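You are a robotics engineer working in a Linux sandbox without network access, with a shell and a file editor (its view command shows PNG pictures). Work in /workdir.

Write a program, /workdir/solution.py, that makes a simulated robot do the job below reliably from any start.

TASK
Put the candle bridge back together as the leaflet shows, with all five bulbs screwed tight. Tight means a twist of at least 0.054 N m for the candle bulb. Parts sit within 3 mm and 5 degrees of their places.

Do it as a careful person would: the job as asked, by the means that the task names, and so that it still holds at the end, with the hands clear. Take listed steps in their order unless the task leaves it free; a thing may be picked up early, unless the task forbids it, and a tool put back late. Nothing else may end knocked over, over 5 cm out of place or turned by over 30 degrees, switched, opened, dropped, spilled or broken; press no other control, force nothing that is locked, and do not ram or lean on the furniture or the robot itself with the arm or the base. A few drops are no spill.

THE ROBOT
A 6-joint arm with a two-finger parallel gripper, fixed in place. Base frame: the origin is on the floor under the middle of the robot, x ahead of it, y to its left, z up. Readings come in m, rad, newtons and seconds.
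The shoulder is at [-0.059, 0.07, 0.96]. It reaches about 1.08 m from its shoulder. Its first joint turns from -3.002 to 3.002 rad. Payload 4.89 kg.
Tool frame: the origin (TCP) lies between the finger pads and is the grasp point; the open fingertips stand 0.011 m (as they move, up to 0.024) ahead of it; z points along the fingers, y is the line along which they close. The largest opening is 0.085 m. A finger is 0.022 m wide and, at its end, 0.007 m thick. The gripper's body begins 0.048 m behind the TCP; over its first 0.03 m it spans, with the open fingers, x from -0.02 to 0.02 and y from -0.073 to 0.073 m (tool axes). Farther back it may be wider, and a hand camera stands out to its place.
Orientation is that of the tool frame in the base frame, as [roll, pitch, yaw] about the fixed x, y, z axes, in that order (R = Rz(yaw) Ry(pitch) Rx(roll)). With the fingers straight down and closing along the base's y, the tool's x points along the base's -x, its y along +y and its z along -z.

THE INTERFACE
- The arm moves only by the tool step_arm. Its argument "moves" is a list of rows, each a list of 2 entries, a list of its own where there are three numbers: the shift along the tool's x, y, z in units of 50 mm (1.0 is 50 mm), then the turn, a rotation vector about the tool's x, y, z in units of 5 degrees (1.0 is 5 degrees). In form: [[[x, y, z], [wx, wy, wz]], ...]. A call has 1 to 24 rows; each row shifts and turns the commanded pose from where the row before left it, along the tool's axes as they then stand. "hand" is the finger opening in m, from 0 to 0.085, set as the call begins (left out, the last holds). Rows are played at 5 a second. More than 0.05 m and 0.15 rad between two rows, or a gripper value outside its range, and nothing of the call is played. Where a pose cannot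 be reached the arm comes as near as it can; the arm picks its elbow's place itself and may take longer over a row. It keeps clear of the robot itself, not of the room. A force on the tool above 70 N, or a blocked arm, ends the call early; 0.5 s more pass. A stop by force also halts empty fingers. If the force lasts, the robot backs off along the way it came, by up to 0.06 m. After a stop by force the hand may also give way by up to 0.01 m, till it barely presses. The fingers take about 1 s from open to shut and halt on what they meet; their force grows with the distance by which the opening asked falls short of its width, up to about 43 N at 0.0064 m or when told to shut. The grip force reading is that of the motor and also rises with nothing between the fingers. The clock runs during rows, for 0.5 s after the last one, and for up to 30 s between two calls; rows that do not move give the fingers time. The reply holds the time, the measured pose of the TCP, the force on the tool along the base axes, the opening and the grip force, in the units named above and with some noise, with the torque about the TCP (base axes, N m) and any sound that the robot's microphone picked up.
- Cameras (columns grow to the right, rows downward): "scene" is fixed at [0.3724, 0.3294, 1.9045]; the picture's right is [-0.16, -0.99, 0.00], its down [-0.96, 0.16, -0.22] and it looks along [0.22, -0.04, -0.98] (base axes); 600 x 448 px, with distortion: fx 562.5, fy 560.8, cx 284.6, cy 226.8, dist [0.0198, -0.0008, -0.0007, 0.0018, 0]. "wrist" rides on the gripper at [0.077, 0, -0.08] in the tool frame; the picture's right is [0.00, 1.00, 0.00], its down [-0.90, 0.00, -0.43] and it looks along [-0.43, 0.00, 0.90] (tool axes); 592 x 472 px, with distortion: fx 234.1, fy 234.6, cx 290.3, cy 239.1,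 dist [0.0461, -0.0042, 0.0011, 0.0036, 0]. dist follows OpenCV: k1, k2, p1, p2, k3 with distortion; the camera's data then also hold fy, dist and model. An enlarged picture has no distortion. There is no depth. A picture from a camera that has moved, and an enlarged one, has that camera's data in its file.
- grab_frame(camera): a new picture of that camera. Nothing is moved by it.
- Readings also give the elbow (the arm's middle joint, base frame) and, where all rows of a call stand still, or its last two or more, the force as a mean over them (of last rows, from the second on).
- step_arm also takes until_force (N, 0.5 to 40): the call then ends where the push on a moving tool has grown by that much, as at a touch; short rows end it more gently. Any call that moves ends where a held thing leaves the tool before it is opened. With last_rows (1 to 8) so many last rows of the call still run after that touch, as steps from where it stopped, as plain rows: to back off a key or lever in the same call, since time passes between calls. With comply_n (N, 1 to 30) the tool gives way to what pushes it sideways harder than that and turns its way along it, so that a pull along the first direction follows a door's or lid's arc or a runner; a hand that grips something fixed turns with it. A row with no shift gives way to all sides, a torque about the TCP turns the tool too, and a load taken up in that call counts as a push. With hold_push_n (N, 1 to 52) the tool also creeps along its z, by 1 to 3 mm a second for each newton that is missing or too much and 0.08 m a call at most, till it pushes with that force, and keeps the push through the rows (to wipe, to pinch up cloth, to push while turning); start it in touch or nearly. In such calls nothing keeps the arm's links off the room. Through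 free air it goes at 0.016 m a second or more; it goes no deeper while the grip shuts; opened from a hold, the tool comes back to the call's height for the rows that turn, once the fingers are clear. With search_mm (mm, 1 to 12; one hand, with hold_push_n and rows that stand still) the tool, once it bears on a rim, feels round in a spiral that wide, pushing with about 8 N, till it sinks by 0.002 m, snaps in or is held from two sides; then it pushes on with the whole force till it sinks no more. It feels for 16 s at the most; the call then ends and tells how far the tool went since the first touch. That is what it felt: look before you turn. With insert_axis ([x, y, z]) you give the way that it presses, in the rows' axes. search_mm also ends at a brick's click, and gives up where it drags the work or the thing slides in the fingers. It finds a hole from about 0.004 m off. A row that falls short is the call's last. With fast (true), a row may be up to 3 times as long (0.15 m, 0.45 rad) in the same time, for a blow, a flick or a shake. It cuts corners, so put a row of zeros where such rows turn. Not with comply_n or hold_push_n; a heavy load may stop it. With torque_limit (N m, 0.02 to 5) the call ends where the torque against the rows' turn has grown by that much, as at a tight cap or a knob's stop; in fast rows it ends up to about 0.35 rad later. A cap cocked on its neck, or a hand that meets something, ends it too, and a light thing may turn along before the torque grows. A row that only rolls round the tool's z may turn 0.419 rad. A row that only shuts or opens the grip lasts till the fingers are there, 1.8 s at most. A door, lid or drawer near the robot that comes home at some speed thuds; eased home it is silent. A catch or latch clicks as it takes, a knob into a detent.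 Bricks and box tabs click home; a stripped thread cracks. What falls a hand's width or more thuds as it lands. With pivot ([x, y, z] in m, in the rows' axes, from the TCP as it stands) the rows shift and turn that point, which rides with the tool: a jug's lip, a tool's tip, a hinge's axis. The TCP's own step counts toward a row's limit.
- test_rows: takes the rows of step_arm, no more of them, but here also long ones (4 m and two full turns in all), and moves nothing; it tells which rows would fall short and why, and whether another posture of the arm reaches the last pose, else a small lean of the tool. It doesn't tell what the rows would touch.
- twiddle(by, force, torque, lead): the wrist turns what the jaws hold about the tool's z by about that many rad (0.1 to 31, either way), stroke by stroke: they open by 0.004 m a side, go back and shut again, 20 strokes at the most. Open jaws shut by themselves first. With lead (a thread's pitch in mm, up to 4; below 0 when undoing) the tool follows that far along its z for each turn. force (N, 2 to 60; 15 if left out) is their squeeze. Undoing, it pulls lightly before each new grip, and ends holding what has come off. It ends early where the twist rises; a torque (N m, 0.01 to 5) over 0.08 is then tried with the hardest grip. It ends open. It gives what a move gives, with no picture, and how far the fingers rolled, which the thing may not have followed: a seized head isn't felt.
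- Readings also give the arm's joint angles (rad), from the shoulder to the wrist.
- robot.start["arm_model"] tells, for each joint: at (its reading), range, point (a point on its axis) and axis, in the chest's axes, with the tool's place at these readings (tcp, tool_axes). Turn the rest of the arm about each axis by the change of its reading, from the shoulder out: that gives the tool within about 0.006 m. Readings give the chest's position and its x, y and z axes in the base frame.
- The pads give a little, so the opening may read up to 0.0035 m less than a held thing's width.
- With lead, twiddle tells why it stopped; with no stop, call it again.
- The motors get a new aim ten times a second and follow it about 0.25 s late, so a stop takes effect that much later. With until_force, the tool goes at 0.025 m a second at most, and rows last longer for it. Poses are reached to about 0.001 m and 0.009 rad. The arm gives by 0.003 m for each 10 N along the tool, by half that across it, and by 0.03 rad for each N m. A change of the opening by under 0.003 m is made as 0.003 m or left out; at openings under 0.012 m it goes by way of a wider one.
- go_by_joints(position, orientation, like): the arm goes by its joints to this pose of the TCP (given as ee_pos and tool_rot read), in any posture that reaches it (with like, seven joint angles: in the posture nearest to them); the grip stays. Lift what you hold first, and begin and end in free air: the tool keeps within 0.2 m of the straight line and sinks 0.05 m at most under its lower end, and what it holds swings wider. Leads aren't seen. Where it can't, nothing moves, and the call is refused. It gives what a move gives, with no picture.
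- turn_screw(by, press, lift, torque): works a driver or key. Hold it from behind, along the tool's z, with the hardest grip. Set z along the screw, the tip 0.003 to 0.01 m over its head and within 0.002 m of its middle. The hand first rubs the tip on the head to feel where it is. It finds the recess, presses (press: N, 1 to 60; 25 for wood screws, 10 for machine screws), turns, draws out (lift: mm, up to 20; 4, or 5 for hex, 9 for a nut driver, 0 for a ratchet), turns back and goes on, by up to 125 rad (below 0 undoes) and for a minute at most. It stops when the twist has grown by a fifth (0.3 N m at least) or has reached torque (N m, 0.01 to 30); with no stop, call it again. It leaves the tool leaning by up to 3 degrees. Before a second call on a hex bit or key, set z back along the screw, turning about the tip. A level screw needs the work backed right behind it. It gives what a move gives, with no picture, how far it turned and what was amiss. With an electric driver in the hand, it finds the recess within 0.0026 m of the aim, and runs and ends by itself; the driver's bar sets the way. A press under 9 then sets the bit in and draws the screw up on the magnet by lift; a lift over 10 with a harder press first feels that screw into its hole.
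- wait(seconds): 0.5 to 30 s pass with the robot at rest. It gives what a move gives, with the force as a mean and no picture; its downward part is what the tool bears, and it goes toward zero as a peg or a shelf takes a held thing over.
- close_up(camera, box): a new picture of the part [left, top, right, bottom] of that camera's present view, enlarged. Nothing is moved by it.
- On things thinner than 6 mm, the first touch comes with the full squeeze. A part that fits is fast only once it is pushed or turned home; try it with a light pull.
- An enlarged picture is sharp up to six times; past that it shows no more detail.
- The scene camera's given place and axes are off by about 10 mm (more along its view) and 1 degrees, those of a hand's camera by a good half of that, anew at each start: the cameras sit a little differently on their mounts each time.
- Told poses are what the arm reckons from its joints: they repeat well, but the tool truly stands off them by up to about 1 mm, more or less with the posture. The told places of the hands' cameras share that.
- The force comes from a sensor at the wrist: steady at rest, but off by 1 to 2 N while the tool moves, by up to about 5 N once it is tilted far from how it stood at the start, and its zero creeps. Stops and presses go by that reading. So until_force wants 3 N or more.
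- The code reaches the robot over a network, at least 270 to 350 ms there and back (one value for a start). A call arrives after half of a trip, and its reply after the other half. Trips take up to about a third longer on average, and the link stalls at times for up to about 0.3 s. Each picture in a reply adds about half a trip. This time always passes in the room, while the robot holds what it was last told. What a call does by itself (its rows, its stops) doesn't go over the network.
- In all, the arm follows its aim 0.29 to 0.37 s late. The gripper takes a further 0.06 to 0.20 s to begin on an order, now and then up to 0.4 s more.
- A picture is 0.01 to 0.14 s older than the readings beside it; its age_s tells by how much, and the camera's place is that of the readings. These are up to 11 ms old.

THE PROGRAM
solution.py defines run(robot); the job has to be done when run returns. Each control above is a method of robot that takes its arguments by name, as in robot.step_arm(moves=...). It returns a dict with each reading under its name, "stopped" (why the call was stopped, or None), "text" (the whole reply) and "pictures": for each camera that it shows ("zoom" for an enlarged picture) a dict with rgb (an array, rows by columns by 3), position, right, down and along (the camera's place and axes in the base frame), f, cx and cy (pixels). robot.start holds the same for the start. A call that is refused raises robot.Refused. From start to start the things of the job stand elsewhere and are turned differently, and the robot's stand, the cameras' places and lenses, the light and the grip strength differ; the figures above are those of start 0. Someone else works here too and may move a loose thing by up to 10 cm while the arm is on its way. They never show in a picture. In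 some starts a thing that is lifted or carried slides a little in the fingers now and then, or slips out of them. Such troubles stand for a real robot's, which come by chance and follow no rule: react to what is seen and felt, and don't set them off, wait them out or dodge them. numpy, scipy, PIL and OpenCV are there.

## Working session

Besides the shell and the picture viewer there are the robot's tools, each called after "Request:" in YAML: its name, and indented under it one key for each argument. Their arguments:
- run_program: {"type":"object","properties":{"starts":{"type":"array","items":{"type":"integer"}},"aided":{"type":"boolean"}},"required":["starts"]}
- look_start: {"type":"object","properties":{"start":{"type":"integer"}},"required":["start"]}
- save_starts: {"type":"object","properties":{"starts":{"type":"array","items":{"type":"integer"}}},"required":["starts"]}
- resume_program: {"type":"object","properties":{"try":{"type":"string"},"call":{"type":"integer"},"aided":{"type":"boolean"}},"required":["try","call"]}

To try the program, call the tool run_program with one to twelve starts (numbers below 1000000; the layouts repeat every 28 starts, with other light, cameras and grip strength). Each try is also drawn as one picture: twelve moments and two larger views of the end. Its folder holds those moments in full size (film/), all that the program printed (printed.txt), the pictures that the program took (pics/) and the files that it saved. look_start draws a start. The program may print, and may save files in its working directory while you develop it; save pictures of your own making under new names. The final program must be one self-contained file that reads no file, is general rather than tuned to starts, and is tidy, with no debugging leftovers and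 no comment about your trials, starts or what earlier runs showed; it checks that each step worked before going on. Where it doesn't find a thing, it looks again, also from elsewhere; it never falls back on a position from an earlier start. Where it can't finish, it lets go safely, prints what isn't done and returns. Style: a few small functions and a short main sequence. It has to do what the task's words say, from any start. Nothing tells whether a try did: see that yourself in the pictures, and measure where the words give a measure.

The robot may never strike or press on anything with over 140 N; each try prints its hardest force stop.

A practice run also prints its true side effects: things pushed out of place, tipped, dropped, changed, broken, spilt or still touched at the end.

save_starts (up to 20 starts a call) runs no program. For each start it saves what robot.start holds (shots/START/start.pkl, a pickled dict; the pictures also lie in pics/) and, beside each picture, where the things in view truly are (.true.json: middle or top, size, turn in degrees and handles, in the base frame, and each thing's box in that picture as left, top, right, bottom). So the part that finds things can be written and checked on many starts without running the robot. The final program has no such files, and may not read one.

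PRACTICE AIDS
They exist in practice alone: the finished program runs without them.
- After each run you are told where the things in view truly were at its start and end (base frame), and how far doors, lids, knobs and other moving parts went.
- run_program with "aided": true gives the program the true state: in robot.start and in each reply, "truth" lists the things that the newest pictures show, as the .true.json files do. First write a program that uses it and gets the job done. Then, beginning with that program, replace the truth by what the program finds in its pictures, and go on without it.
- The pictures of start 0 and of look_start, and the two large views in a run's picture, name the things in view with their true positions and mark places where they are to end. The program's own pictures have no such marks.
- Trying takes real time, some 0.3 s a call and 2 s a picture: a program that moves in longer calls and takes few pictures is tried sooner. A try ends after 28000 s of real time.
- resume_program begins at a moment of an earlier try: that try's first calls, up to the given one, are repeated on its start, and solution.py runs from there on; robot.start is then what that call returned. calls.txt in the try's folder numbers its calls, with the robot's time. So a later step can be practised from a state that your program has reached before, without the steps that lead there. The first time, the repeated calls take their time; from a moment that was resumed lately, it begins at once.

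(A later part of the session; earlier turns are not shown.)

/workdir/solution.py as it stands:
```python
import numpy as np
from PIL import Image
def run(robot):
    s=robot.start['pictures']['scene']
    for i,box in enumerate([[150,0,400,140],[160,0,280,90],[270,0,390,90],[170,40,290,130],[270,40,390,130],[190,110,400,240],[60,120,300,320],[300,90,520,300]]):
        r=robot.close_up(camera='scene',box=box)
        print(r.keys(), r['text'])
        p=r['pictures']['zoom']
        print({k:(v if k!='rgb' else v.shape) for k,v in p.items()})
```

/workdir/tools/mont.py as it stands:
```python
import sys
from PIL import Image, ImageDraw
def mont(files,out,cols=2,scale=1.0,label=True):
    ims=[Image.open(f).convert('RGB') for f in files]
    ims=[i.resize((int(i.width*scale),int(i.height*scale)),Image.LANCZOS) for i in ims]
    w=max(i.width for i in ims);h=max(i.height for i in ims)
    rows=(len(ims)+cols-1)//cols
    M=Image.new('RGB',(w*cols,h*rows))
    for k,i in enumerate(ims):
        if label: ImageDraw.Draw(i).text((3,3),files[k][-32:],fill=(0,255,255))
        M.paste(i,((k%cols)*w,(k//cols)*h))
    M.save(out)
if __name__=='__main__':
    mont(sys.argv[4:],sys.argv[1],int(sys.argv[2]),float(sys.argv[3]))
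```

View /tmp/all2.png

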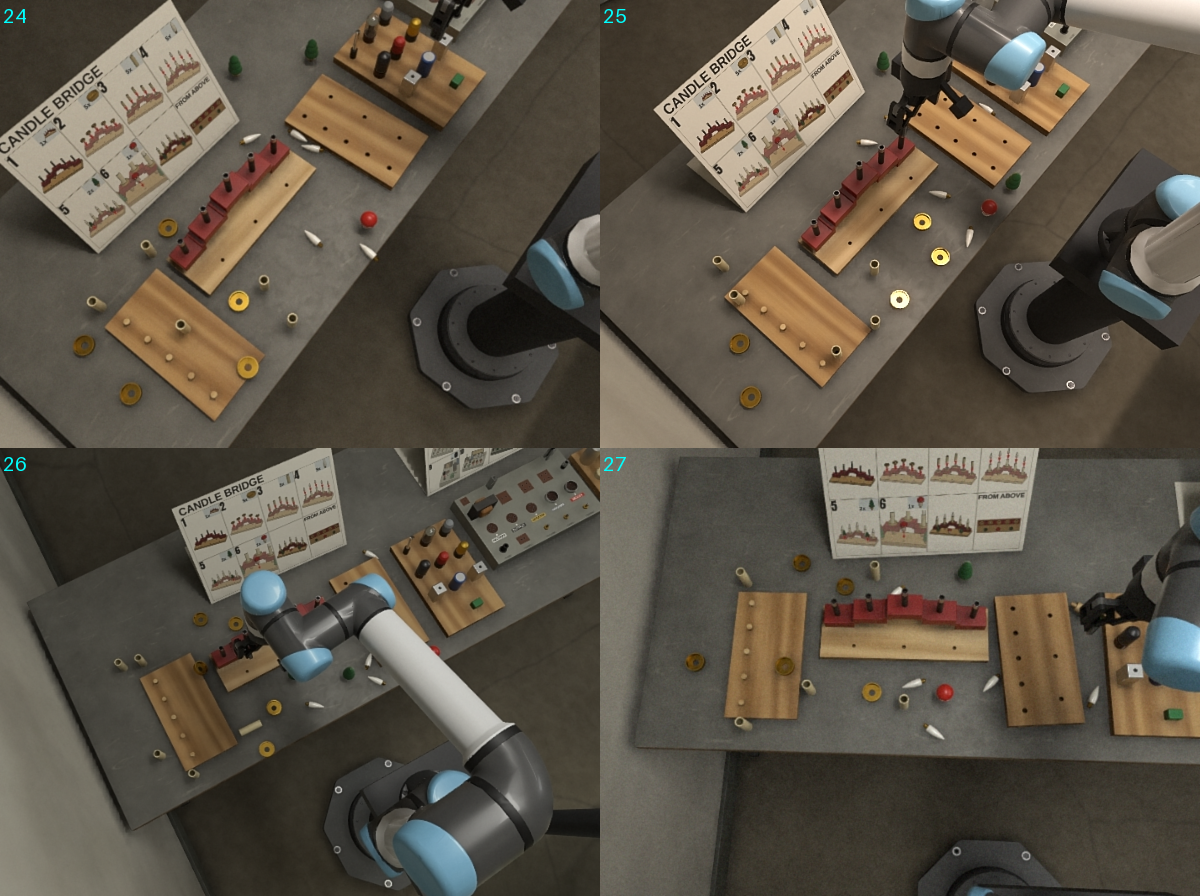

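```bash
cd /workdir; mkdir -p exp
cat > exp/base.py <<'E'
import time, pickle
import numpy as np, cv2
from scipy.spatial.transform import Rotation as Rot
UP=np.array([0,0,1.])
def unit(v): v=np.asarray(v,float); return v/np.linalg.norm(v)
def frame(z,x):
    z=unit(z); x=unit(np.asarray(x,float)-z*np.dot(x,z)); return np.column_stack([x,np.cross(z,x),z])
def down(yaw,tilt=0):
    "camera looks toward heading yaw; tool leans outward by tilt"
    h=np.array([np.cos(yaw),np.sin(yaw),0]); z=np.sin(tilt)*h-np.cos(tilt)*UP
    return frame(z,-h*np.cos(tilt)-np.sin(tilt)*UP)
class Arm:
    def __init__(s,robot):
        s.robot=robot; s.take(robot.start); s.log=[]
    def take(s,r):
        s.r=r; s.p=np.array(r['ee_pos']); s.R=Rot.from_euler('xyz',r['tool_rot']).as_matrix(); s.q=np.array(r['joint angles']); return r
    def rows(s,p,R,step=0.04,turn=0.12):
        rv=Rot.from_matrix(s.R.T@R).as_rotvec(); d=np.asarray(p)-s.p
        n=max(1,int(np.ceil(max(np.linalg.norm(d)/step,np.linalg.norm(rv)/turn))))
        rows=[];Rk=s.R
        for k in range(n):
            rows.append([list(Rk.T@d/n/0.05),list(np.degrees(rv/n)/5)]); Rk=Rk@Rot.from_rotvec(rv/n).as_matrix()
        return rows
    def go(s,p,R=None,step=0.04,turn=0.12,still=1,**kw):
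        R=s.R if R is None else R
        rows=s.rows(p,R,step,turn)+[[[0,0,0],[0,0,0]]]*still
        t=time.time()
        for i in range(0,len(rows),24):
            r=s.take(s.robot.step_arm(moves=rows[i:i+24],**kw))
            if r['stopped']: break
        print('go n=%d t=%.1f real %.1f err'%(len(rows),r['t'],time.time()-t),np.round((s.p-p)*1e3,1),np.round(np.degrees(Rot.from_matrix(R.T@s.R).as_rotvec()),2),'F',r['ft_force'],'w',r['gripper_width'],r['grip_force'],r['stopped'])
        return r
    def hand(s,w,n=5):
        r=s.take(s.robot.step_arm(moves=[[[0,0,0],[0,0,0]]]*n,hand=w)); print('hand',w,r['gripper_width'],r['grip_force'],r['ft_force'],r['stopped']); return r
    def zoom(s,P,size,cam='wrist',tag=''):
        pic=s.r['pictures'][cam] if cam=='wrist' else s.robot.start['pictures']['scene']
        d=np.asarray(P)-pic['position']; zc=d@pic['along']
        u=pic['cx']+pic['f']*(d@pic['right'])/zc; v=pic['cy']+pic['f']*(d@pic['down'])/zc
        hw=max(pic['f']*size/zc/2,50); hh=hw*0.78
        H,W=pic['rgb'].shape[:2]
        u=np.clip(u,hw,W-hw); v=np.clip(v,hh,H-hh)
        r=s.robot.close_up(camera=cam,box=[int(u-hw),int(v-hh),int(u+hw),int(v+hh)])
        z=r['pictures']['zoom']; s.log.append(dict(tag=tag,pic={k:z[k] for k in z},p=s.p,R=s.R,q=s.q,cam=cam,w=s.r['gripper_width'])); return z
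    def snap(s,tag=''):
        z=s.r['pictures']['wrist']; s.log.append(dict(tag=tag,pic={k:z[k] for k in z},p=s.p,R=s.R,q=s.q,cam='wrist',w=s.r['gripper_width']))
    def save(s): pickle.dump(s.log,open('log.pkl','wb'))
E
cat > exp/e1.py <<'E'
def run(robot):
    a=Arm(robot)
    r=a.go([0.5,0.24,1.05],down(0))
    print(r['text']); print(r.keys(), type(r['pictures']), r['pictures'].keys())
    B=np.array([0.726,0.238,0.8])
    for yaw,p in [(0,[0.66,0.24,1.0]),(0,[0.72,0.24,1.0]),(1.2,[0.70,0.24,1.0]),(-1.2,[0.70,0.24,1.0]),(2.6,[0.66,0.24,1.0]),(0.0,[0.55,0.24,0.92])]:
        a.go(p,down(yaw)); a.snap('bridge')
        a.zoom(B,0.4,tag='bridge')
        a.zoom([0.76,0.24,0.88],0.1,tag='post')
    a.go([0.5,0.24,0.95],down(0))
    for name,P in [('toad',[0.508,0.161,0.768]),('tree',[0.582,0.229,0.777]),('bulb',[0.649,0.134,0.747]),('sleeve',[0.563,0.325,0.77]),('ring',[0.552,0.653,0.746])]:
        P=np.array(P)
        for yaw,off in [(0,[0.07,0,0.13]),(0,[-0.06,0,0.11])]:
            a.go(np.r_[a.p[:2],0.95]); a.go(np.r_[(P+off)[:2],0.95],down(yaw))
            a.go(P+off+[0,0,0.04 if name=='bulb' else 0],down(yaw)); a.zoom(P,0.1,tag=name)
    a.save()
E
cat exp/base.py exp/e1.py > solution.py
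```

```text
(no output)
```

Request:
run_program:
  starts: [0]

```text
start 0: the program crashed; ended at 5 s after 2 calls; force stops 0; side effects: none; picture: runs/005_start0/film.png
truly, at the start (base frame, m): candle bridge middle [0.726, 0.238, 0.821], turned -85.0 degrees; drip ring middle [0.851, 0.568, 0.746], turned 28.0 degrees; candle sleeve middle [0.551, 0.391, 0.77], turned -150.0 degrees; drip ring middle [0.552, 0.653, 0.746], turned 87.0 degrees; candle sleeve middle [0.645, 0.502, 0.782], turned -72.0 degrees; drip ring middle [0.843, 0.456, 0.746], turned -101.0 degrees; candle sleeve middle [0.632, 0.648, 0.77], turned -111.0 degrees; drip ring middle [0.814, 0.668, 0.746], turned -153.0 degrees; candle sleeve middle [0.556, 0.448, 0.782], turned -62.0 degrees; drip ring middle [0.765, 0.485, 0.758], turned -90.0 degrees; candle sleeve middle [0.563, 0.325, 0.77], turned -100.0 degrees; fir tree middle [0.582, 0.229, 0.777], turned -32.0 degrees; toadstool middle [0.508, 0.161, 0.768], turned -94.0 degrees; fir tree middle [0.848, 0.117, 0.777], turned 10.0 degrees; candle bulb middle [0.641, -0.155, 0.748], turned -179.0 degrees; candle bulb middle [0.649, 0.134, 0.747], turned 100.0 degrees
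truly, at the end (base frame, m): candle bridge middle [0.726, 0.238, 0.821], turned -85.0 degrees; drip ring middle [0.851, 0.568, 0.746], turned 28.0 degrees; candle sleeve middle [0.551, 0.391, 0.77], turned -150.0 degrees; drip ring middle [0.552, 0.653, 0.746], turned 87.0 degrees; candle sleeve middle [0.645, 0.502, 0.782], turned -72.0 degrees; drip ring middle [0.843, 0.456, 0.746], turned -101.0 degrees; candle sleeve middle [0.632, 0.648, 0.77], turned -111.0 degrees; drip ring middle [0.814, 0.668, 0.746], turned -153.0 degrees; candle sleeve middle [0.556, 0.448, 0.782], turned -62.0 degrees; drip ring middle [0.765, 0.485, 0.758], turned -90.0 degrees; candle sleeve middle [0.563, 0.325, 0.77], turned -100.0 degrees; fir tree middle [0.582, 0.229, 0.777], turned -32.0 degrees; toadstool middle [0.508, 0.161, 0.768], turned -94.0 degrees; fir tree middle [0.848, 0.117, 0.777], turned 10.0 degrees; candle bulb middle [0.641, -0.155, 0.748], turned -179.0 degrees; candle bulb middle [0.649, 0.134, 0.747], turned 100.0 degrees
go n=11 t=3.1 real 1.3 err [-0.1 -0.2 -0.6] [ 0.09 -0.   -0.09] F [-0.3, 0.0, -0.1] w 0.0851 0.0 None
t: 3.1
ee_pos: [0.4999, 0.2398, 1.0494]
tool_rot: [-3.14, 0.0, -3.14]
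ft_force: [-0.3, 0.0, -0.1]
ft_torque: [0.0, -0.04, 0.01]
gripper_width: 0.0851
grip_force: 0.0
joint angles: [0.229, 0.005, 0.0, 1.806, 1.81, 1.571, 0.229]
elbow: [0.061, 0.0071, 1.3851]
joints allow a turn about the tool's z of: [2.793, -3.142]
chest position: [-0.0, 0.0, 0.9598]
chest axes: [[1.0, -0.0001, 0.0], [0.0001, 1.0, 0.0], [0.0, 0.0, 1.0]]
dict_keys(['stopped', 'text', 't', 'ee_pos', 'tool_rot', 'ft_force', 'ft_torque', 'gripper_width', 'grip_force', 'joint angles', 'elbow', "joints allow a turn about the tool's z of", 'chest position', 'chest axes', 'pictures']) <class 'dict'> dict_keys([])
go n=6 t=5.3 real 0.9 err [-0.4 -0.5  0.8] [ 0.09 -0.   -0.09] F [-0.1, -0.1, -0.1] w 0.0851 0.0 None
Traceback (most recent call last):
  File "solution.py", line 53, in run
    a.go(p,down(yaw)); a.snap('bridge')
                       ~~~~~~^^^^^^^^^^
  File "solution.py", line 45, in snap
    z=s.r['pictures']['wrist']; s.log.append(dict(tag=tag,pic={k:z[k] for k in z},p=s.p,R=s.R,q=s.q,cam='wrist',w=s.r['gripper_width']))
      ~~~~~~~~~~~~~~~^^^^^^^^^
KeyError: 'wrist'
```

```bash
cd /workdir; d=$(ls -d runs/* | tail -1); ls $d $d/pics | head -30; ls $d/pics | wc -l; head -c 3500 $d/printed.txt
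```

```text
runs/005_start0:
calls.txt
film
film.png
pics
printed.txt
solution.py

runs/005_start0/pics:
000_scene.json
000_scene.png
000_wrist.json
000_wrist.png
4
go n=11 t=3.1 real 1.3 err [-0.1 -0.2 -0.6] [ 0.09 -0.   -0.09] F [-0.3, 0.0, -0.1] w 0.0851 0.0 None
t: 3.1
ee_pos: [0.4999, 0.2398, 1.0494]
tool_rot: [-3.14, 0.0, -3.14]
ft_force: [-0.3, 0.0, -0.1]
ft_torque: [0.0, -0.04, 0.01]
gripper_width: 0.0851
grip_force: 0.0
joint angles: [0.229, 0.005, 0.0, 1.806, 1.81, 1.571, 0.229]
elbow: [0.061, 0.0071, 1.3851]
joints allow a turn about the tool's z of: [2.793, -3.142]
chest position: [-0.0, 0.0, 0.9598]
chest axes: [[1.0, -0.0001, 0.0], [0.0001, 1.0, 0.0], [0.0, 0.0, 1.0]]
dict_keys(['stopped', 'text', 't', 'ee_pos', 'tool_rot', 'ft_force', 'ft_torque', 'gripper_width', 'grip_force', 'joint angles', 'elbow', "joints allow a turn about the tool's z of", 'chest position', 'chest axes', 'pictures']) <class 'dict'> dict_keys([])
go n=6 t=5.3 real 0.9 err [-0.4 -0.5  0.8] [ 0.09 -0.   -0.09] F [-0.1, -0.1, -0.1] w 0.0851 0.0 None
Traceback (most recent call last):
  File "solution.py", line 53, in run
    a.go(p,down(yaw)); a.snap('bridge')
                       ~~~~~~^^^^^^^^^^
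  File "solution.py", line 45, in snap
    z=s.r['pictures']['wrist']; s.log.append(dict(tag=tag,pic={k:z[k] for k in z},p=s.p,R=s.R,q=s.q,cam='wrist',w=s.r['gripper_width']))
      ~~~~~~~~~~~~~~~^^^^^^^^^
KeyError: 'wrist'
```

```bash
cd /workdir; python3 - <<'E'
s=open('exp/base.py').read()
s=s.replace("""        pic=s.r['pictures'][cam] if cam=='wrist' else s.robot.start['pictures']['scene']
""","""        pic=dict(s.robot.start['pictures'][cam])
        if cam=='wrist':
            R0=Rot.from_euler('xyz',s.robot.start['tool_rot']).as_matrix(); M=s.R@R0.T
            pic['position']=s.p+M@(pic['position']-s.robot.start['ee_pos'])
            for k in('right','down','along'): pic[k]=M@pic[k]
""")
s=s.replace("z=s.r['pictures']['wrist']; s.log","z=s.robot.grab_frame(camera='wrist')['pictures']['wrist']; s.log")
open('exp/base.py','w').write(s)
E
sed -i "/print(r\['text'\])/d" exp/e1.py; cat exp/base.py exp/e1.py > solution.py
```

```text
(no output)
```

Request:
run_program:
  starts: [0]

```text
start 0: the program ran to its end; ended at 101 s after 67 calls; force stops 0; side effects: none; picture: runs/006_start0/film.png
truly, at the start (base frame, m): candle bridge middle [0.726, 0.238, 0.821], turned -85.0 degrees; drip ring middle [0.851, 0.568, 0.746], turned 28.0 degrees; candle sleeve middle [0.551, 0.391, 0.77], turned -150.0 degrees; drip ring middle [0.552, 0.653, 0.746], turned 87.0 degrees; candle sleeve middle [0.645, 0.502, 0.782], turned -72.0 degrees; drip ring middle [0.843, 0.456, 0.746], turned -101.0 degrees; candle sleeve middle [0.632, 0.648, 0.77], turned -111.0 degrees; drip ring middle [0.814, 0.668, 0.746], turned -153.0 degrees; candle sleeve middle [0.556, 0.448, 0.782], turned -62.0 degrees; drip ring middle [0.765, 0.485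, 0.758], turned -90.0 degrees; candle sleeve middle [0.563, 0.325, 0.77], turned -100.0 degrees; fir tree middle [0.582, 0.229, 0.777], turned -32.0 degrees; toadstool middle [0.508, 0.161, 0.768], turned -94.0 degrees; fir tree middle [0.848, 0.117, 0.777], turned 10.0 degrees; candle bulb middle [0.641, -0.155, 0.748], turned -179.0 degrees; candle bulb middle [0.649, 0.134, 0.747], turned 100.0 degrees
truly, at the end (base frame, m): candle bridge middle [0.726, 0.238, 0.821], turned -85.0 degrees; drip ring middle [0.851, 0.568, 0.746], turned 28.0 degrees; candle sleeve middle [0.551, 0.391, 0.77], turned -150.0 degrees; drip ring middle [0.552, 0.653, 0.746], turned 87.0 degrees; candle sleeve middle [0.645, 0.502, 0.782], turned -72.0 degrees; drip ring middle [0.843, 0.456, 0.746], turned -101.0 degrees; candle sleeve middle [0.632, 0.648, 0.77], turned -111.0 degrees; drip ring middle [0.814, 0.668, 0.746], turned -153.0 degrees; candle sleeve middle [0.556, 0.448, 0.782], turned -62.0 degrees; drip ring middle [0.765, 0.485, 0.758], turned -90.0 degrees; candle sleeve middle [0.563, 0.325, 0.77], turned -100.0 degrees; fir tree middle [0.582, 0.229, 0.777], turned -32.0 degrees; toadstool middle [0.508, 0.161, 0.768], turned -94.0 degrees; fir tree middle [0.848, 0.117, 0.777], turned 10.0 degrees; candle bulb middle [0.641, -0.155, 0.748], turned -179.0 degrees; candle bulb middle [0.649, 0.134, 0.747], turned 100.0 degrees
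.0851 0.1 None
go n=3 t=49.7 real 0.6 err [ 0.3 -0.1  0.2] [-0.09 -0.11 -0.09] F [-0.2, 0.5, 0.0] w 0.0851 0.1 None
go n=3 t=52.1 real 0.7 err [-0.6 -0.1 -0.4] [-0.   -0.06 -0.  ] F [-0.2, 0.0, -0.5] w 0.0851 0.0 None
go n=7 t=54.7 real 1.1 err [ 0.8  0.6 -0.6] [ 0.09 -0.   -0.09] F [-0.5, 0.1, -0.1] w 0.0851 0.1 None
go n=3 t=56.3 real 0.6 err [-0.6  0.1  0.2] [ 0.09 -0.   -0.09] F [0.1, 0.6, 0.0] w 0.0851 0.1 None
go n=3 t=58.6 real 0.6 err [0.5 0.3 0.2] [-0.   -0.11  0.  ] F [-0.2, 0.5, -0.8] w 0.0851 0.0 None
go n=5 t=60.8 real 1.0 err [0.  0.  0.4] [ 0.09 -0.11 -0.09] F [0.5, -0.2, 0.1] w 0.0851 0.1 None
go n=3 t=62.5 real 0.8 err [-0.1  0.1 -0.2] [-0.02  0.4   0.38] F [-0.2, 0.0, 0.0] w 0.0851 0.1 None
go n=3 t=64.8 real 0.6 err [ 0.  -0.2  0.3] [0. 0. 0.] F [-0.3, -0.1, -0.7] w 0.0851 0.0 None
go n=7 t=67.3 real 1.1 err [-0.3  0.3  0.2] [ 0.02 -0.   -0.09] F [-0.1, 0.3, -0.4] w 0.0851 0.1 None
go n=2 t=68.8 real 0.5 err [ 0.2  0.8 -0.4] [ 0.02 -0.   -0.09] F [0.0, -0.1, 0.1] w 0.0851 0.0 None
go n=2 t=71.0 real 0.6 err [-0.4 -0.2  0.4] [0. 0. 0.] F [-0.4, -0.1, -0.4] w 0.0851 0.0 None
go n=5 t=73.1 real 0.9 err [ 0.2 -0.5 -0.8] [ 0.02 -0.11 -0.09] F [0.0, 0.2, -0.5] w 0.0851 0.0 None
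go n=3 t=74.8 real 0.6 err [-0.1  0.7  0.4] [ 0.02 -0.   -0.09] F [-0.1, 0.3, 0.4] w 0.0851 0.0 None
go n=3 t=77.1 real 0.8 err [0.1 0.1 0.2] [ 0.   -0.11  0.  ] F [-0.2, 0.3, -0.6] w 0.0851 0.2 None
go n=6 t=79.3 real 1.5 err [ 0.3 -0.5  0.5] [-0.09  0.11 -0.09] F [0.1, -0.2, -0.3] w 0.0851 0.0 None
go n=3 t=80.9 real 0.6 err [ 0.4 -0.3  0.1] [-0.21 -0.    0.49] F [-0.5, 0.0, 0.1] w 0.0851 0.0 None
go n=3 t=83.2 real 0.6 err [ 0.   0.1 -0.3] [ 0.    0.   -0.06] F [0.0, 0.2, -0.6] w 0.0851 0.1 None
go n=5 t=85.3 real 1.0 err [0.3 0.1 0.2] [ 0.21 -0.   -0.09] F [0.0, -0.1, -0.4] w 0.0851 0.1 None
go n=3 t=87.0 real 0.7 err [-0.8  0.3 -0.1] [-0.21  0.11 -0.09] F [0.1, 0.4, 0.0] w 0.0851 0.1 None
go n=3 t=89.3 real 0.9 err [0.6 0.1 0.2] [0. 0. 0.] F [-0.3, 0.0, -0.8] w 0.0851 0.1 None
go n=10 t=92.4 real 1.5 err [ 0.2 -0.4 -0.9] [ 0.09  0.06 -0.09] F [-0.5, -0.2, -0.1] w 0.0851 0.1 None
go n=3 t=94.1 real 0.7 err [0.5 0.  0.1] [ 0.09  0.06 -0.09] F [0.0, 0.0, 0.1] w 0.0851 0.0 None
go n=3 t=96.3 real 1.2 err [-0.9  0.4  0.2] [0. 0. 0.] F [-0.1, 0.0, -1.1] w 0.0851 0.0 None
go n=5 t=98.3 real 0.9 err [ 0.5 -0.2 -0.3] [ 0.03 -0.23  0.32] F [0.2, 0.2, -0.3] w 0.0851 0.1 None
go n=4 t=100.2 real 0.6 err [-0.2  0.3 -1. ] [-0.21 -0.    0.03] F [-0.1, 0.1, 0.4] w 0.0851 0.0 None
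```

```bash
cd /workdir; d=$(ls -d runs/* | tail -1); ls $d; ls $d/pics | wc -l
```

```text
calls.txt
film
film.png
log.pkl
pics
printed.txt
solution.py
60
```

```bash
cd /workdir; P=runs/006_start0/pics; ls $P/*.png | xargs -n1 basename | tr '\n' ' '; python3 tools/mont.py /tmp/a.png 3 1.0 $(ls $P/*.png | sed -n '3,5p;6,8p;18,20p');  python3 tools/mont.py /tmp/b.png 4 0.8 $(ls $P/*.png | tail -10); cat $(ls $P/*.json | tail -1)
```

```text
000_scene.png 000_wrist.png 004_wrist.png 005_zoom.png 006_zoom.png 008_wrist.png 009_zoom.png 010_zoom.png 013_wrist.png 014_zoom.png 015_zoom.png 018_wrist.png 019_zoom.png 020_zoom.png 023_wrist.png 024_zoom.png 025_zoom.png 029_wrist.png 030_zoom.png 031_zoom.png 037_zoom.png 042_zoom.png 047_zoom.png 052_zoom.png 057_zoom.png 062_zoom.png 067_zoom.png 072_zoom.png 077_zoom.png 083_zoom.png {"position": [0.4145, 0.6536, 0.9359], "right": [-0.0008, 1.0, 0.0052], "down": [0.9033, -0.0016, 0.4288], "along": [0.4288, 0.005, -0.9033], "f": 1361.4, "cx": 310.0, "cy": -12.1, "age_s": 0.022}
```

View /tmp/a.png

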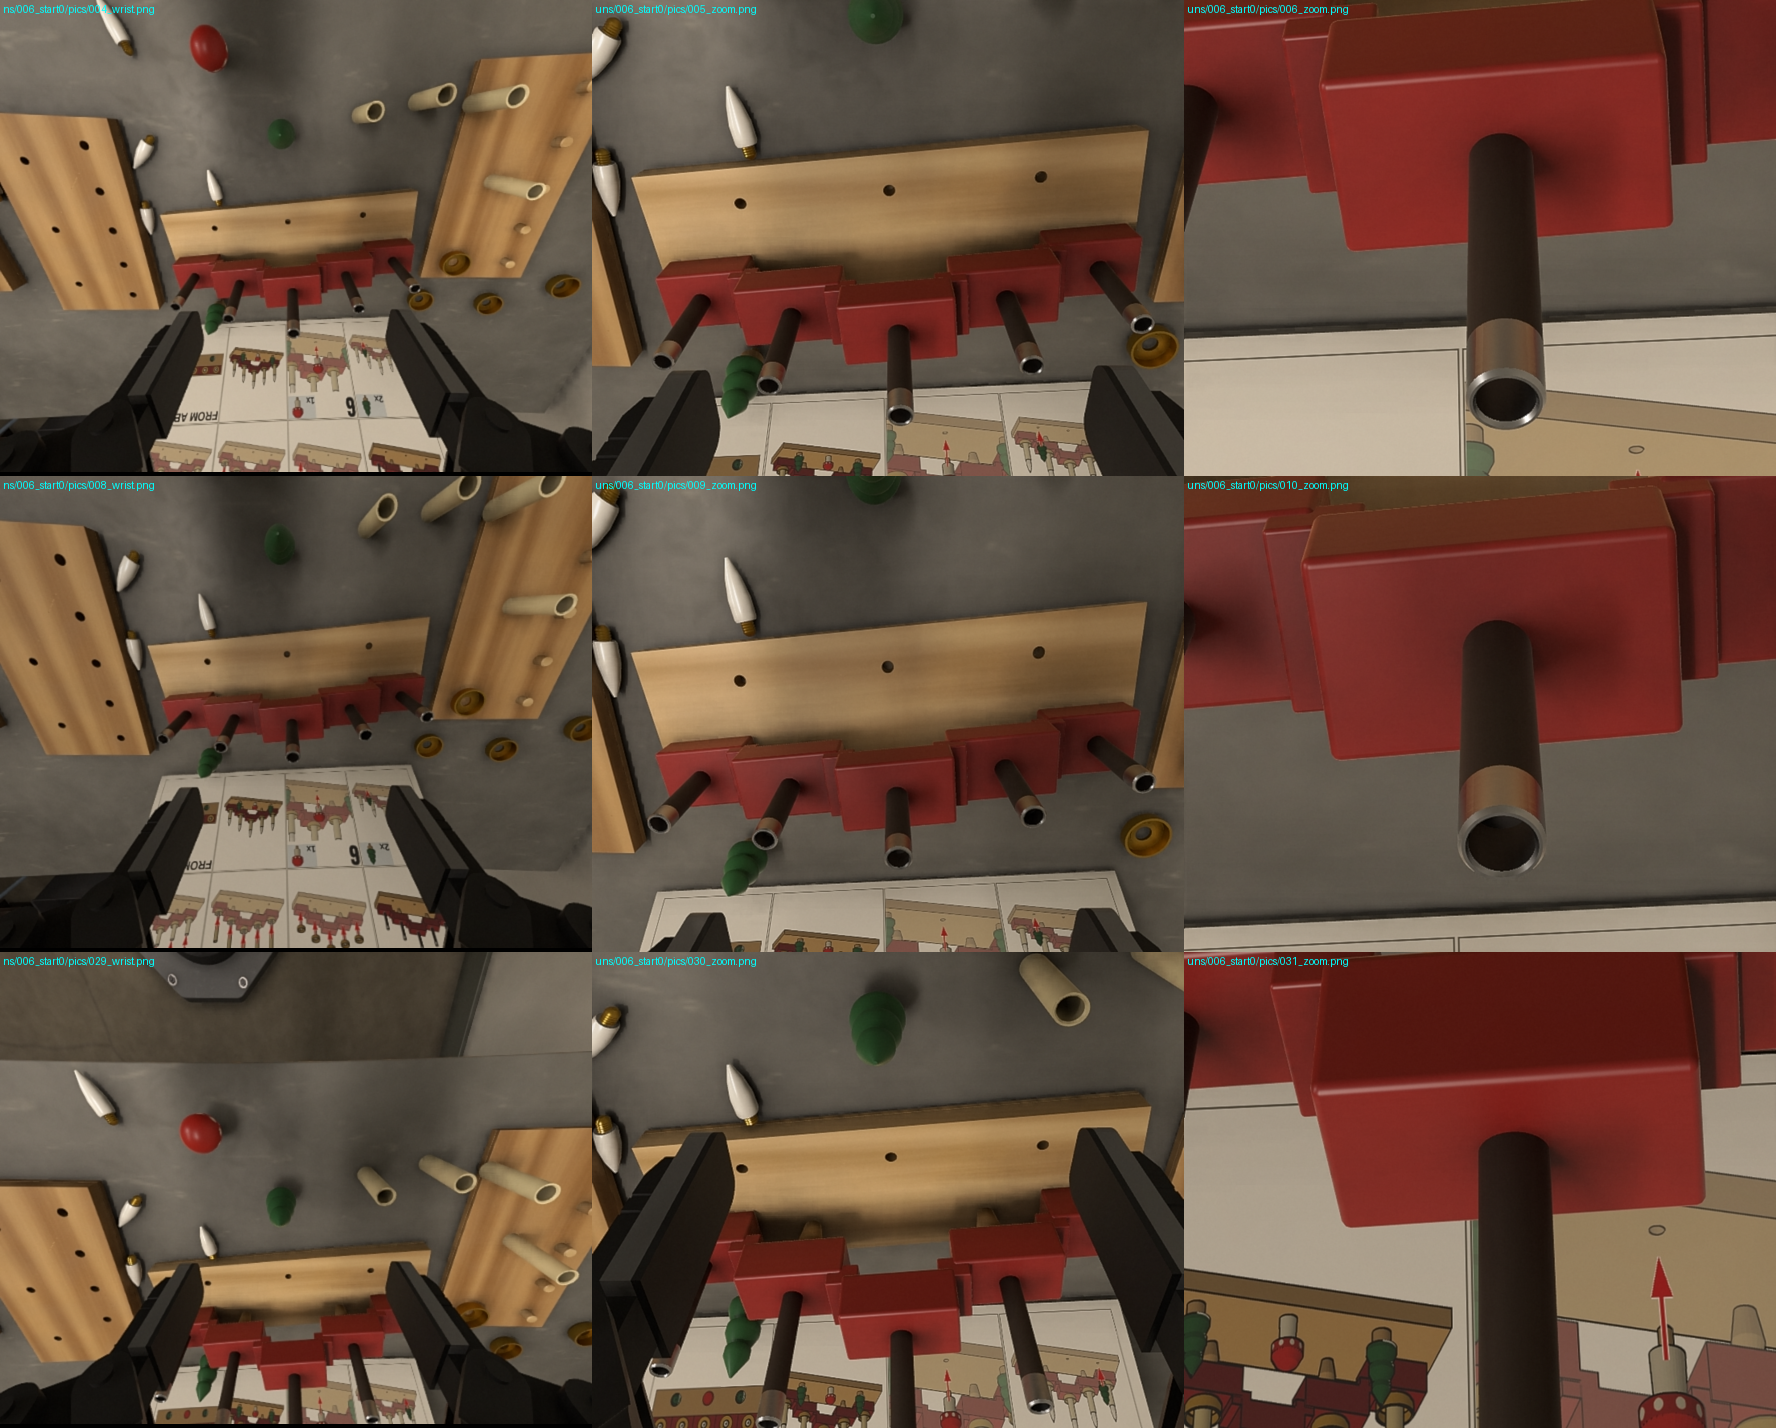

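View /tmp/b.png

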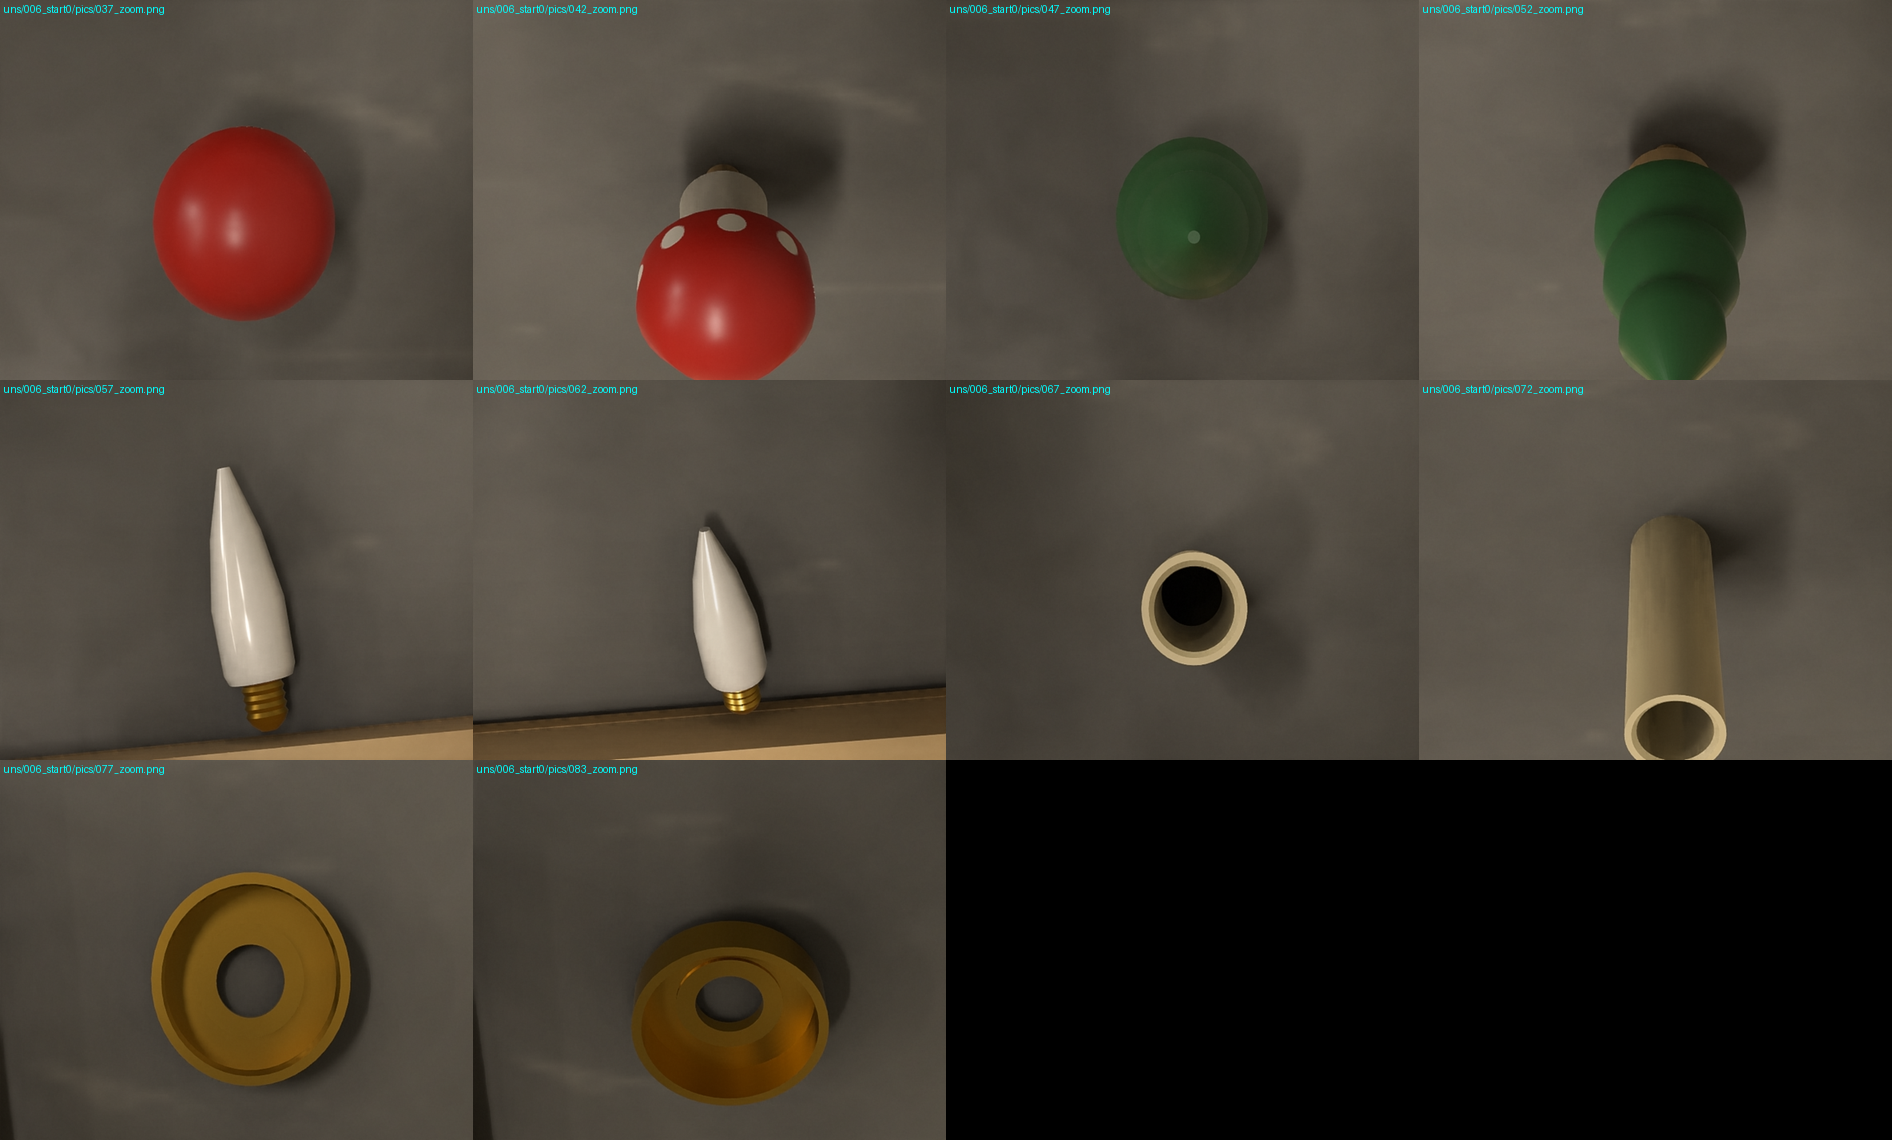

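```bash
cd /workdir; cat > tools/geo.py <<'E'
import numpy as np, cv2, pickle
from scipy.spatial.transform import Rotation as Rot
from scipy.optimize import least_squares
class V:
    def __init__(s,pic,fix=np.zeros(6)):
        s.pic=pic; s.rgb=pic['rgb']; s.A0=np.column_stack([pic['right'],pic['down'],pic['along']]); s.p0=np.array(pic['position'])
        s.f=pic['f']; s.c=np.array([pic['cx'],pic['cy']]); s.set(fix)
    def set(s,fix):
        s.A=s.A0@Rot.from_rotvec(fix[3:]).as_matrix(); s.p=s.p0+s.A0@fix[:3]; return s
    def proj(s,P):
        d=(np.asarray(P)-s.p)@s.A; return s.c+s.f*d[...,:2]/d[...,2:]
    def ray(s,uv):
        uv=np.asarray(uv,float); d=np.concatenate([(uv-s.c)/s.f,np.ones(uv.shape[:-1]+(1,))],-1); return d@s.A.T
    def onz(s,uv,z):
        d=s.ray(uv); return s.p+d*((z-s.p[2])/d[...,2:])
    def plane(s,o,ex,ey,w,h,res):
        g=np.stack(np.meshgrid(np.arange(int(w/res))*res,np.arange(int(h/res))*res),-1)
        P=o+g[...,:1]*ex+g[...,1:]*ey; uv=s.proj(P).astype(np.float32)
        return cv2.remap(s.rgb,uv[...,0],uv[...,1],cv2.INTER_CUBIC)
def grid(im,res,step,x0,y0,sy=1):
    im=im.copy(); H,W=im.shape[:2]; o=im.copy()
    xs=np.arange(np.ceil(x0/step),(x0+W*res)/step)*step
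    for x in xs:
        u=int(round((x-x0)/res)); cv2.line(o,(u,0),(u,H),(0,255,255),1)
    ya,yb=sorted([y0,y0+sy*H*res]); ys=np.arange(np.ceil(ya/step),yb/step)*step
    for y in ys:
        v=int(round(sy*(y-y0)/res)); cv2.line(o,(0,v),(W,v),(0,255,255),1)
    im=cv2.addWeighted(im,0.78,o,0.22,0)
    for x in xs: cv2.putText(im,'%d'%round(x*1e3),(int((x-x0)/res)+1,10),0,0.33,(255,255,0),1)
    for y in ys: cv2.putText(im,'%d'%round(y*1e3),(0,int(sy*(y-y0)/res)-1),0,0.33,(255,255,0),1)
    return im
def save(f,im): cv2.imwrite(f,im[...,::-1])
E
python3 - <<'E'
import sys; sys.path.insert(0,'tools')
from geo import *
L=pickle.load(open('runs/006_start0/log.pkl','rb'))
vs=[V(l['pic']) for l in L if l['tag']=='bridge' and 'dist' not in l['pic']]
# seeds in view 0 and 1 (hand read)
h0=np.array([[148,203],[297,190],[449,177]]);p0=np.array([[71,361],[177,385],[308,413],[439,366],[550,323]])
H=vs[0].onz(h0,0.756); Pz=[0.859,0.881,0.903,0.881,0.859]
P=np.array([vs[0].onz(p,z) for p,z in zip(p0,Pz)])
X=np.vstack([H,P]); print(X)
def blob(v,X,r):
    res=0.0002;w=0.03
    im=v.plane(X-[w/2,w/2,0],np.array([1,0,0]),np.array([0,1,0]),w,w,res).astype(np.float32).mean(2)
    g=np.hypot(*np.meshgrid(np.arange(-35,36),np.arange(-35,36)))*res
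    t=np.where(g<r,-1.,0)/np.sum(g<r)+np.where((g>=r)&(g<r+0.0012),1.,0)/np.sum((g>=r)&(g<r+0.0012))
    s=cv2.filter2D(np.log(im.clip(0)+20),-1,t.astype(np.float32)); j,i=np.unravel_index(s.argmax(),s.shape)
    return v.proj(X-[w/2,w/2,0]+[i*res,j*res,0]),s.max()
fix=np.zeros(6)
for it in range(4):
    obs=[]
    for a,v in enumerate(vs):
        v.set(fix)
        for k in range(8):
            uv=v.proj(X[k])
            if not(15<uv[0]<577 and 15<uv[1]<457): continue
            u,s=blob(v,X[k],0.0042 if k<3 else 0.0045)
            if s>0.25: obs.append((a,k,u))
    def res(x):
        for v in vs: v.set(x[:6])
        Y=x[6:].reshape(-1,3)
        return np.r_[np.concatenate([vs[a].proj(Y[k])-u for a,k,u in obs]),x[:3]/0.005*0.3,x[3:6]/0.01*0.3]
    r=least_squares(res,np.r_[fix,X.ravel()],loss='soft_l1',f_scale=0.5,x_scale=0.001)
    fix=r.x[:6];X=r.x[6:].reshape(-1,3); print(len(obs),np.median(abs(r.fun)),np.round(fix*1e3,2))
print(np.round(X,4)); print(np.round(r.fun[:-6].reshape(-1,2),1).tolist())
yaw=np.arctan2(*(X[3]-X[7])[1::-1]); print(np.degrees(yaw))
Rb=Rot.from_euler('z',yaw).as_matrix(); print(np.round((X-[*X[5,:2],0.74])@Rb*1e3,1))
pickle.dump((fix,X,yaw),open('/tmp/cal0.pkl','wb'))
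E
```

```text
[[0.71827324 0.12661859 0.756     ]
 [0.70776775 0.23682029 0.756     ]
 [0.69752098 0.34642332 0.756     ]
 [0.77748941 0.10268841 0.859     ]
 [0.77503287 0.17151693 0.881     ]
 [0.77247569 0.24378275 0.903     ]
 [0.76116065 0.31481992 0.881     ]
 [0.74902223 0.38249144 0.859     ]]
38 0.17709944384129983 [-1.78 -5.1   2.42 13.94  2.79 13.24]
42 0.22012450508724157 [-1.63 -6.54  3.97 12.89  1.99 12.98]
43 0.19871840157401266 [-1.53 -6.14  3.62 13.2   1.67 13.35]
42 0.191001594726103 [-1.65 -6.41  3.69 12.91  2.16 12.92]
[[0.7022 0.1316 0.7637]
 [0.6935 0.2362 0.7639]
 [0.6848 0.3407 0.7639]
 [0.7633 0.1032 0.8538]
 [0.7615 0.171  0.8783]
 [0.7557 0.2409 0.9056]
 [0.7497 0.311  0.8792]
 [0.7449 0.3838 0.8458]]
[[-0.0, -0.2], [0.0, -0.1], [-0.0, 0.1], [-0.2, -2.8], [-0.5, -0.3], [-0.5, -0.2], [-0.0, 0.3], [-0.5, -5.2], [0.1, 0.2], [0.4, 0.2], [0.1, 0.1], [-0.0, -3.5], [-0.3, 0.2], [0.4, 0.6], [0.4, 0.7], [-0.3, -3.0], [0.1, -0.3], [0.1, -0.2], [-0.0, -0.1], [-1.3, 54.4], [1.5, 0.3], [0.5, -0.6], [0.1, -0.1], [0.1, 0.0], [0.0, 0.3], [-0.0, 0.1], [-0.0, 0.3], [0.1, 1.1], [0.5, -0.1], [-0.3, -0.0], [-0.0, 0.0], [-0.3, 0.1], [-0.1, -0.6], [-0.7, -0.1], [0.3, 2.8], [0.1, -0.9], [0.0, 0.1], [-0.0, -0.0], [-0.1, -0.1], [-0.1, 0.2], [-0.1, -0.4], [16.3, 1.0]]
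-86.23982075337214
[[ 105.5  -60.6   23.7]
 [   0.6  -62.3   23.9]
 [-104.3  -64.2   23.9]
 [ 137.8   -1.4  113.8]
 [  70.1    1.1  138.3]
 [   0.     0.   165.6]
 [ -70.3   -1.4  139.2]
 [-143.3   -1.4  105.8]]
```

```bash
cd /workdir; cat > exp/e2.py <<'E'
def run(robot):
    a=Arm(robot)
    a.go([0.5,0.24,1.05],down(0))
    # low side views of everything
    def look(P,yaw,tilt,dist,size,tag):
        R=down(yaw,tilt); al=R@np.array([-0.43,0,0.9]); d=unit(al+0.25*R@np.array([0.9,0,0.43]))
        p=np.array(P)-dist*d-R@np.array([0.077,0,-0.08])
        a.go(np.r_[a.p[:2],max(a.p[2],0.97)]); a.go(np.r_[p[:2],max(p[2],0.97)],R); a.go(p,R)
        for s in np.atleast_1d(size): a.zoom(P,s,tag=tag)
    for yaw in (0,0.9,-0.9,2.0,-1.8):
        look([0.70,0.24,0.77],yaw,0,0.34,[0.42],'cal')
        for P in ([0.7022,0.1316,0.764],[0.6935,0.2362,0.764],[0.6848,0.3407,0.764]): a.zoom(P,0.1,tag='hole')
    look([0.755,0.241,0.84],0.08,0.8,0.36,[0.42,0.2],'side')
    a.zoom([0.767,0.104,0.82],0.16,tag='side'); a.zoom([0.743,0.38,0.82],0.16,tag='side')
    look([0.582,0.229,0.777],0,0.9,0.22,[0.1],'tree')
    a.zoom([0.508,0.161,0.768],0.1,tag='toad'); a.zoom([0.563,0.325,0.77],0.1,tag='sleeve')
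    look([0.552,0.653,0.746],0.6,0.8,0.2,[0.1],'ring')
    look([0.641,-0.155,0.748],0,0,0.26,[0.1],'bulb')
    look([0.66,-0.26,0.78],0,0,0.45,[0.5],'rack')
    look([0.66,-0.26,0.78],0,0.7,0.42,[0.45],'rack')
    look([0.66,-0.26,0.78],-1.4,0.5,0.42,[0.45],'rack')
    look([0.66,-0.05,0.76],0,0,0.40,[0.45],'hb')
    look([0.66,-0.05,0.76],0,0.7,0.40,[0.4],'hb')
    look([0.66,0.5,0.76],0.4,0,0.40,[0.45],'pb')
    look([0.66,0.5,0.76],0.4,0.7,0.40,[0.4],'pb')
    look([0.95,0.25,0.85],0.0,0.5,0.5,[0.7],'leaf')
    look([0.95,0.25,0.85],0.8,0.5,0.5,[0.7],'leaf')
    a.save()
E
sed -i "s/        print('go n=/        if r['stopped'] or s.verbose: print('go n=/; s/^class Arm:/class Arm:\n    verbose=False/" exp/base.py
cat exp/base.py exp/e2.py > solution.py
```

```text
(no output)
```

Request:
run_program:
  starts: [0]

```text
start 0: the program ran to its end; ended at 147 s after 98 calls; force stops 0; side effects: none; picture: runs/007_start0/film.png
truly, at the start (base frame, m): candle bridge middle [0.726, 0.238, 0.821], turned -85.0 degrees; drip ring middle [0.851, 0.568, 0.746], turned 28.0 degrees; candle sleeve middle [0.551, 0.391, 0.77], turned -150.0 degrees; drip ring middle [0.552, 0.653, 0.746], turned 87.0 degrees; candle sleeve middle [0.645, 0.502, 0.782], turned -72.0 degrees; drip ring middle [0.843, 0.456, 0.746], turned -101.0 degrees; candle sleeve middle [0.632, 0.648, 0.77], turned -111.0 degrees; drip ring middle [0.814, 0.668, 0.746], turned -153.0 degrees; candle sleeve middle [0.556, 0.448, 0.782], turned -62.0 degrees; drip ring middle [0.765, 0.485, 0.758], turned -90.0 degrees; candle sleeve middle [0.563, 0.325, 0.77], turned -100.0 degrees; fir tree middle [0.582, 0.229, 0.777], turned -32.0 degrees; toadstool middle [0.508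, 0.161, 0.768], turned -94.0 degrees; fir tree middle [0.848, 0.117, 0.777], turned 10.0 degrees; candle bulb middle [0.641, -0.155, 0.748], turned -179.0 degrees; candle bulb middle [0.649, 0.134, 0.747], turned 100.0 degrees
truly, at the end (base frame, m): candle bridge middle [0.726, 0.238, 0.821], turned -85.0 degrees; drip ring middle [0.851, 0.568, 0.746], turned 28.0 degrees; candle sleeve middle [0.551, 0.391, 0.77], turned -150.0 degrees; drip ring middle [0.552, 0.653, 0.746], turned 87.0 degrees; candle sleeve middle [0.645, 0.502, 0.782], turned -72.0 degrees; drip ring middle [0.843, 0.456, 0.746], turned -101.0 degrees; candle sleeve middle [0.632, 0.648, 0.77], turned -111.0 degrees; drip ring middle [0.814, 0.668, 0.746], turned -153.0 degrees; candle sleeve middle [0.556, 0.448, 0.782], turned -62.0 degrees; drip ring middle [0.765, 0.485, 0.758], turned -90.0 degrees; candle sleeve middle [0.563, 0.325, 0.77], turned -100.0 degrees; fir tree middle [0.582, 0.229, 0.777], turned -32.0 degrees; toadstool middle [0.508, 0.161, 0.768], turned -94.0 degrees; fir tree middle [0.848, 0.117, 0.777], turned 10.0 degrees; candle bulb middle [0.641, -0.155, 0.748], turned -179.0 degrees; candle bulb middle [0.649, 0.134, 0.747], turned 100.0 degrees
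```

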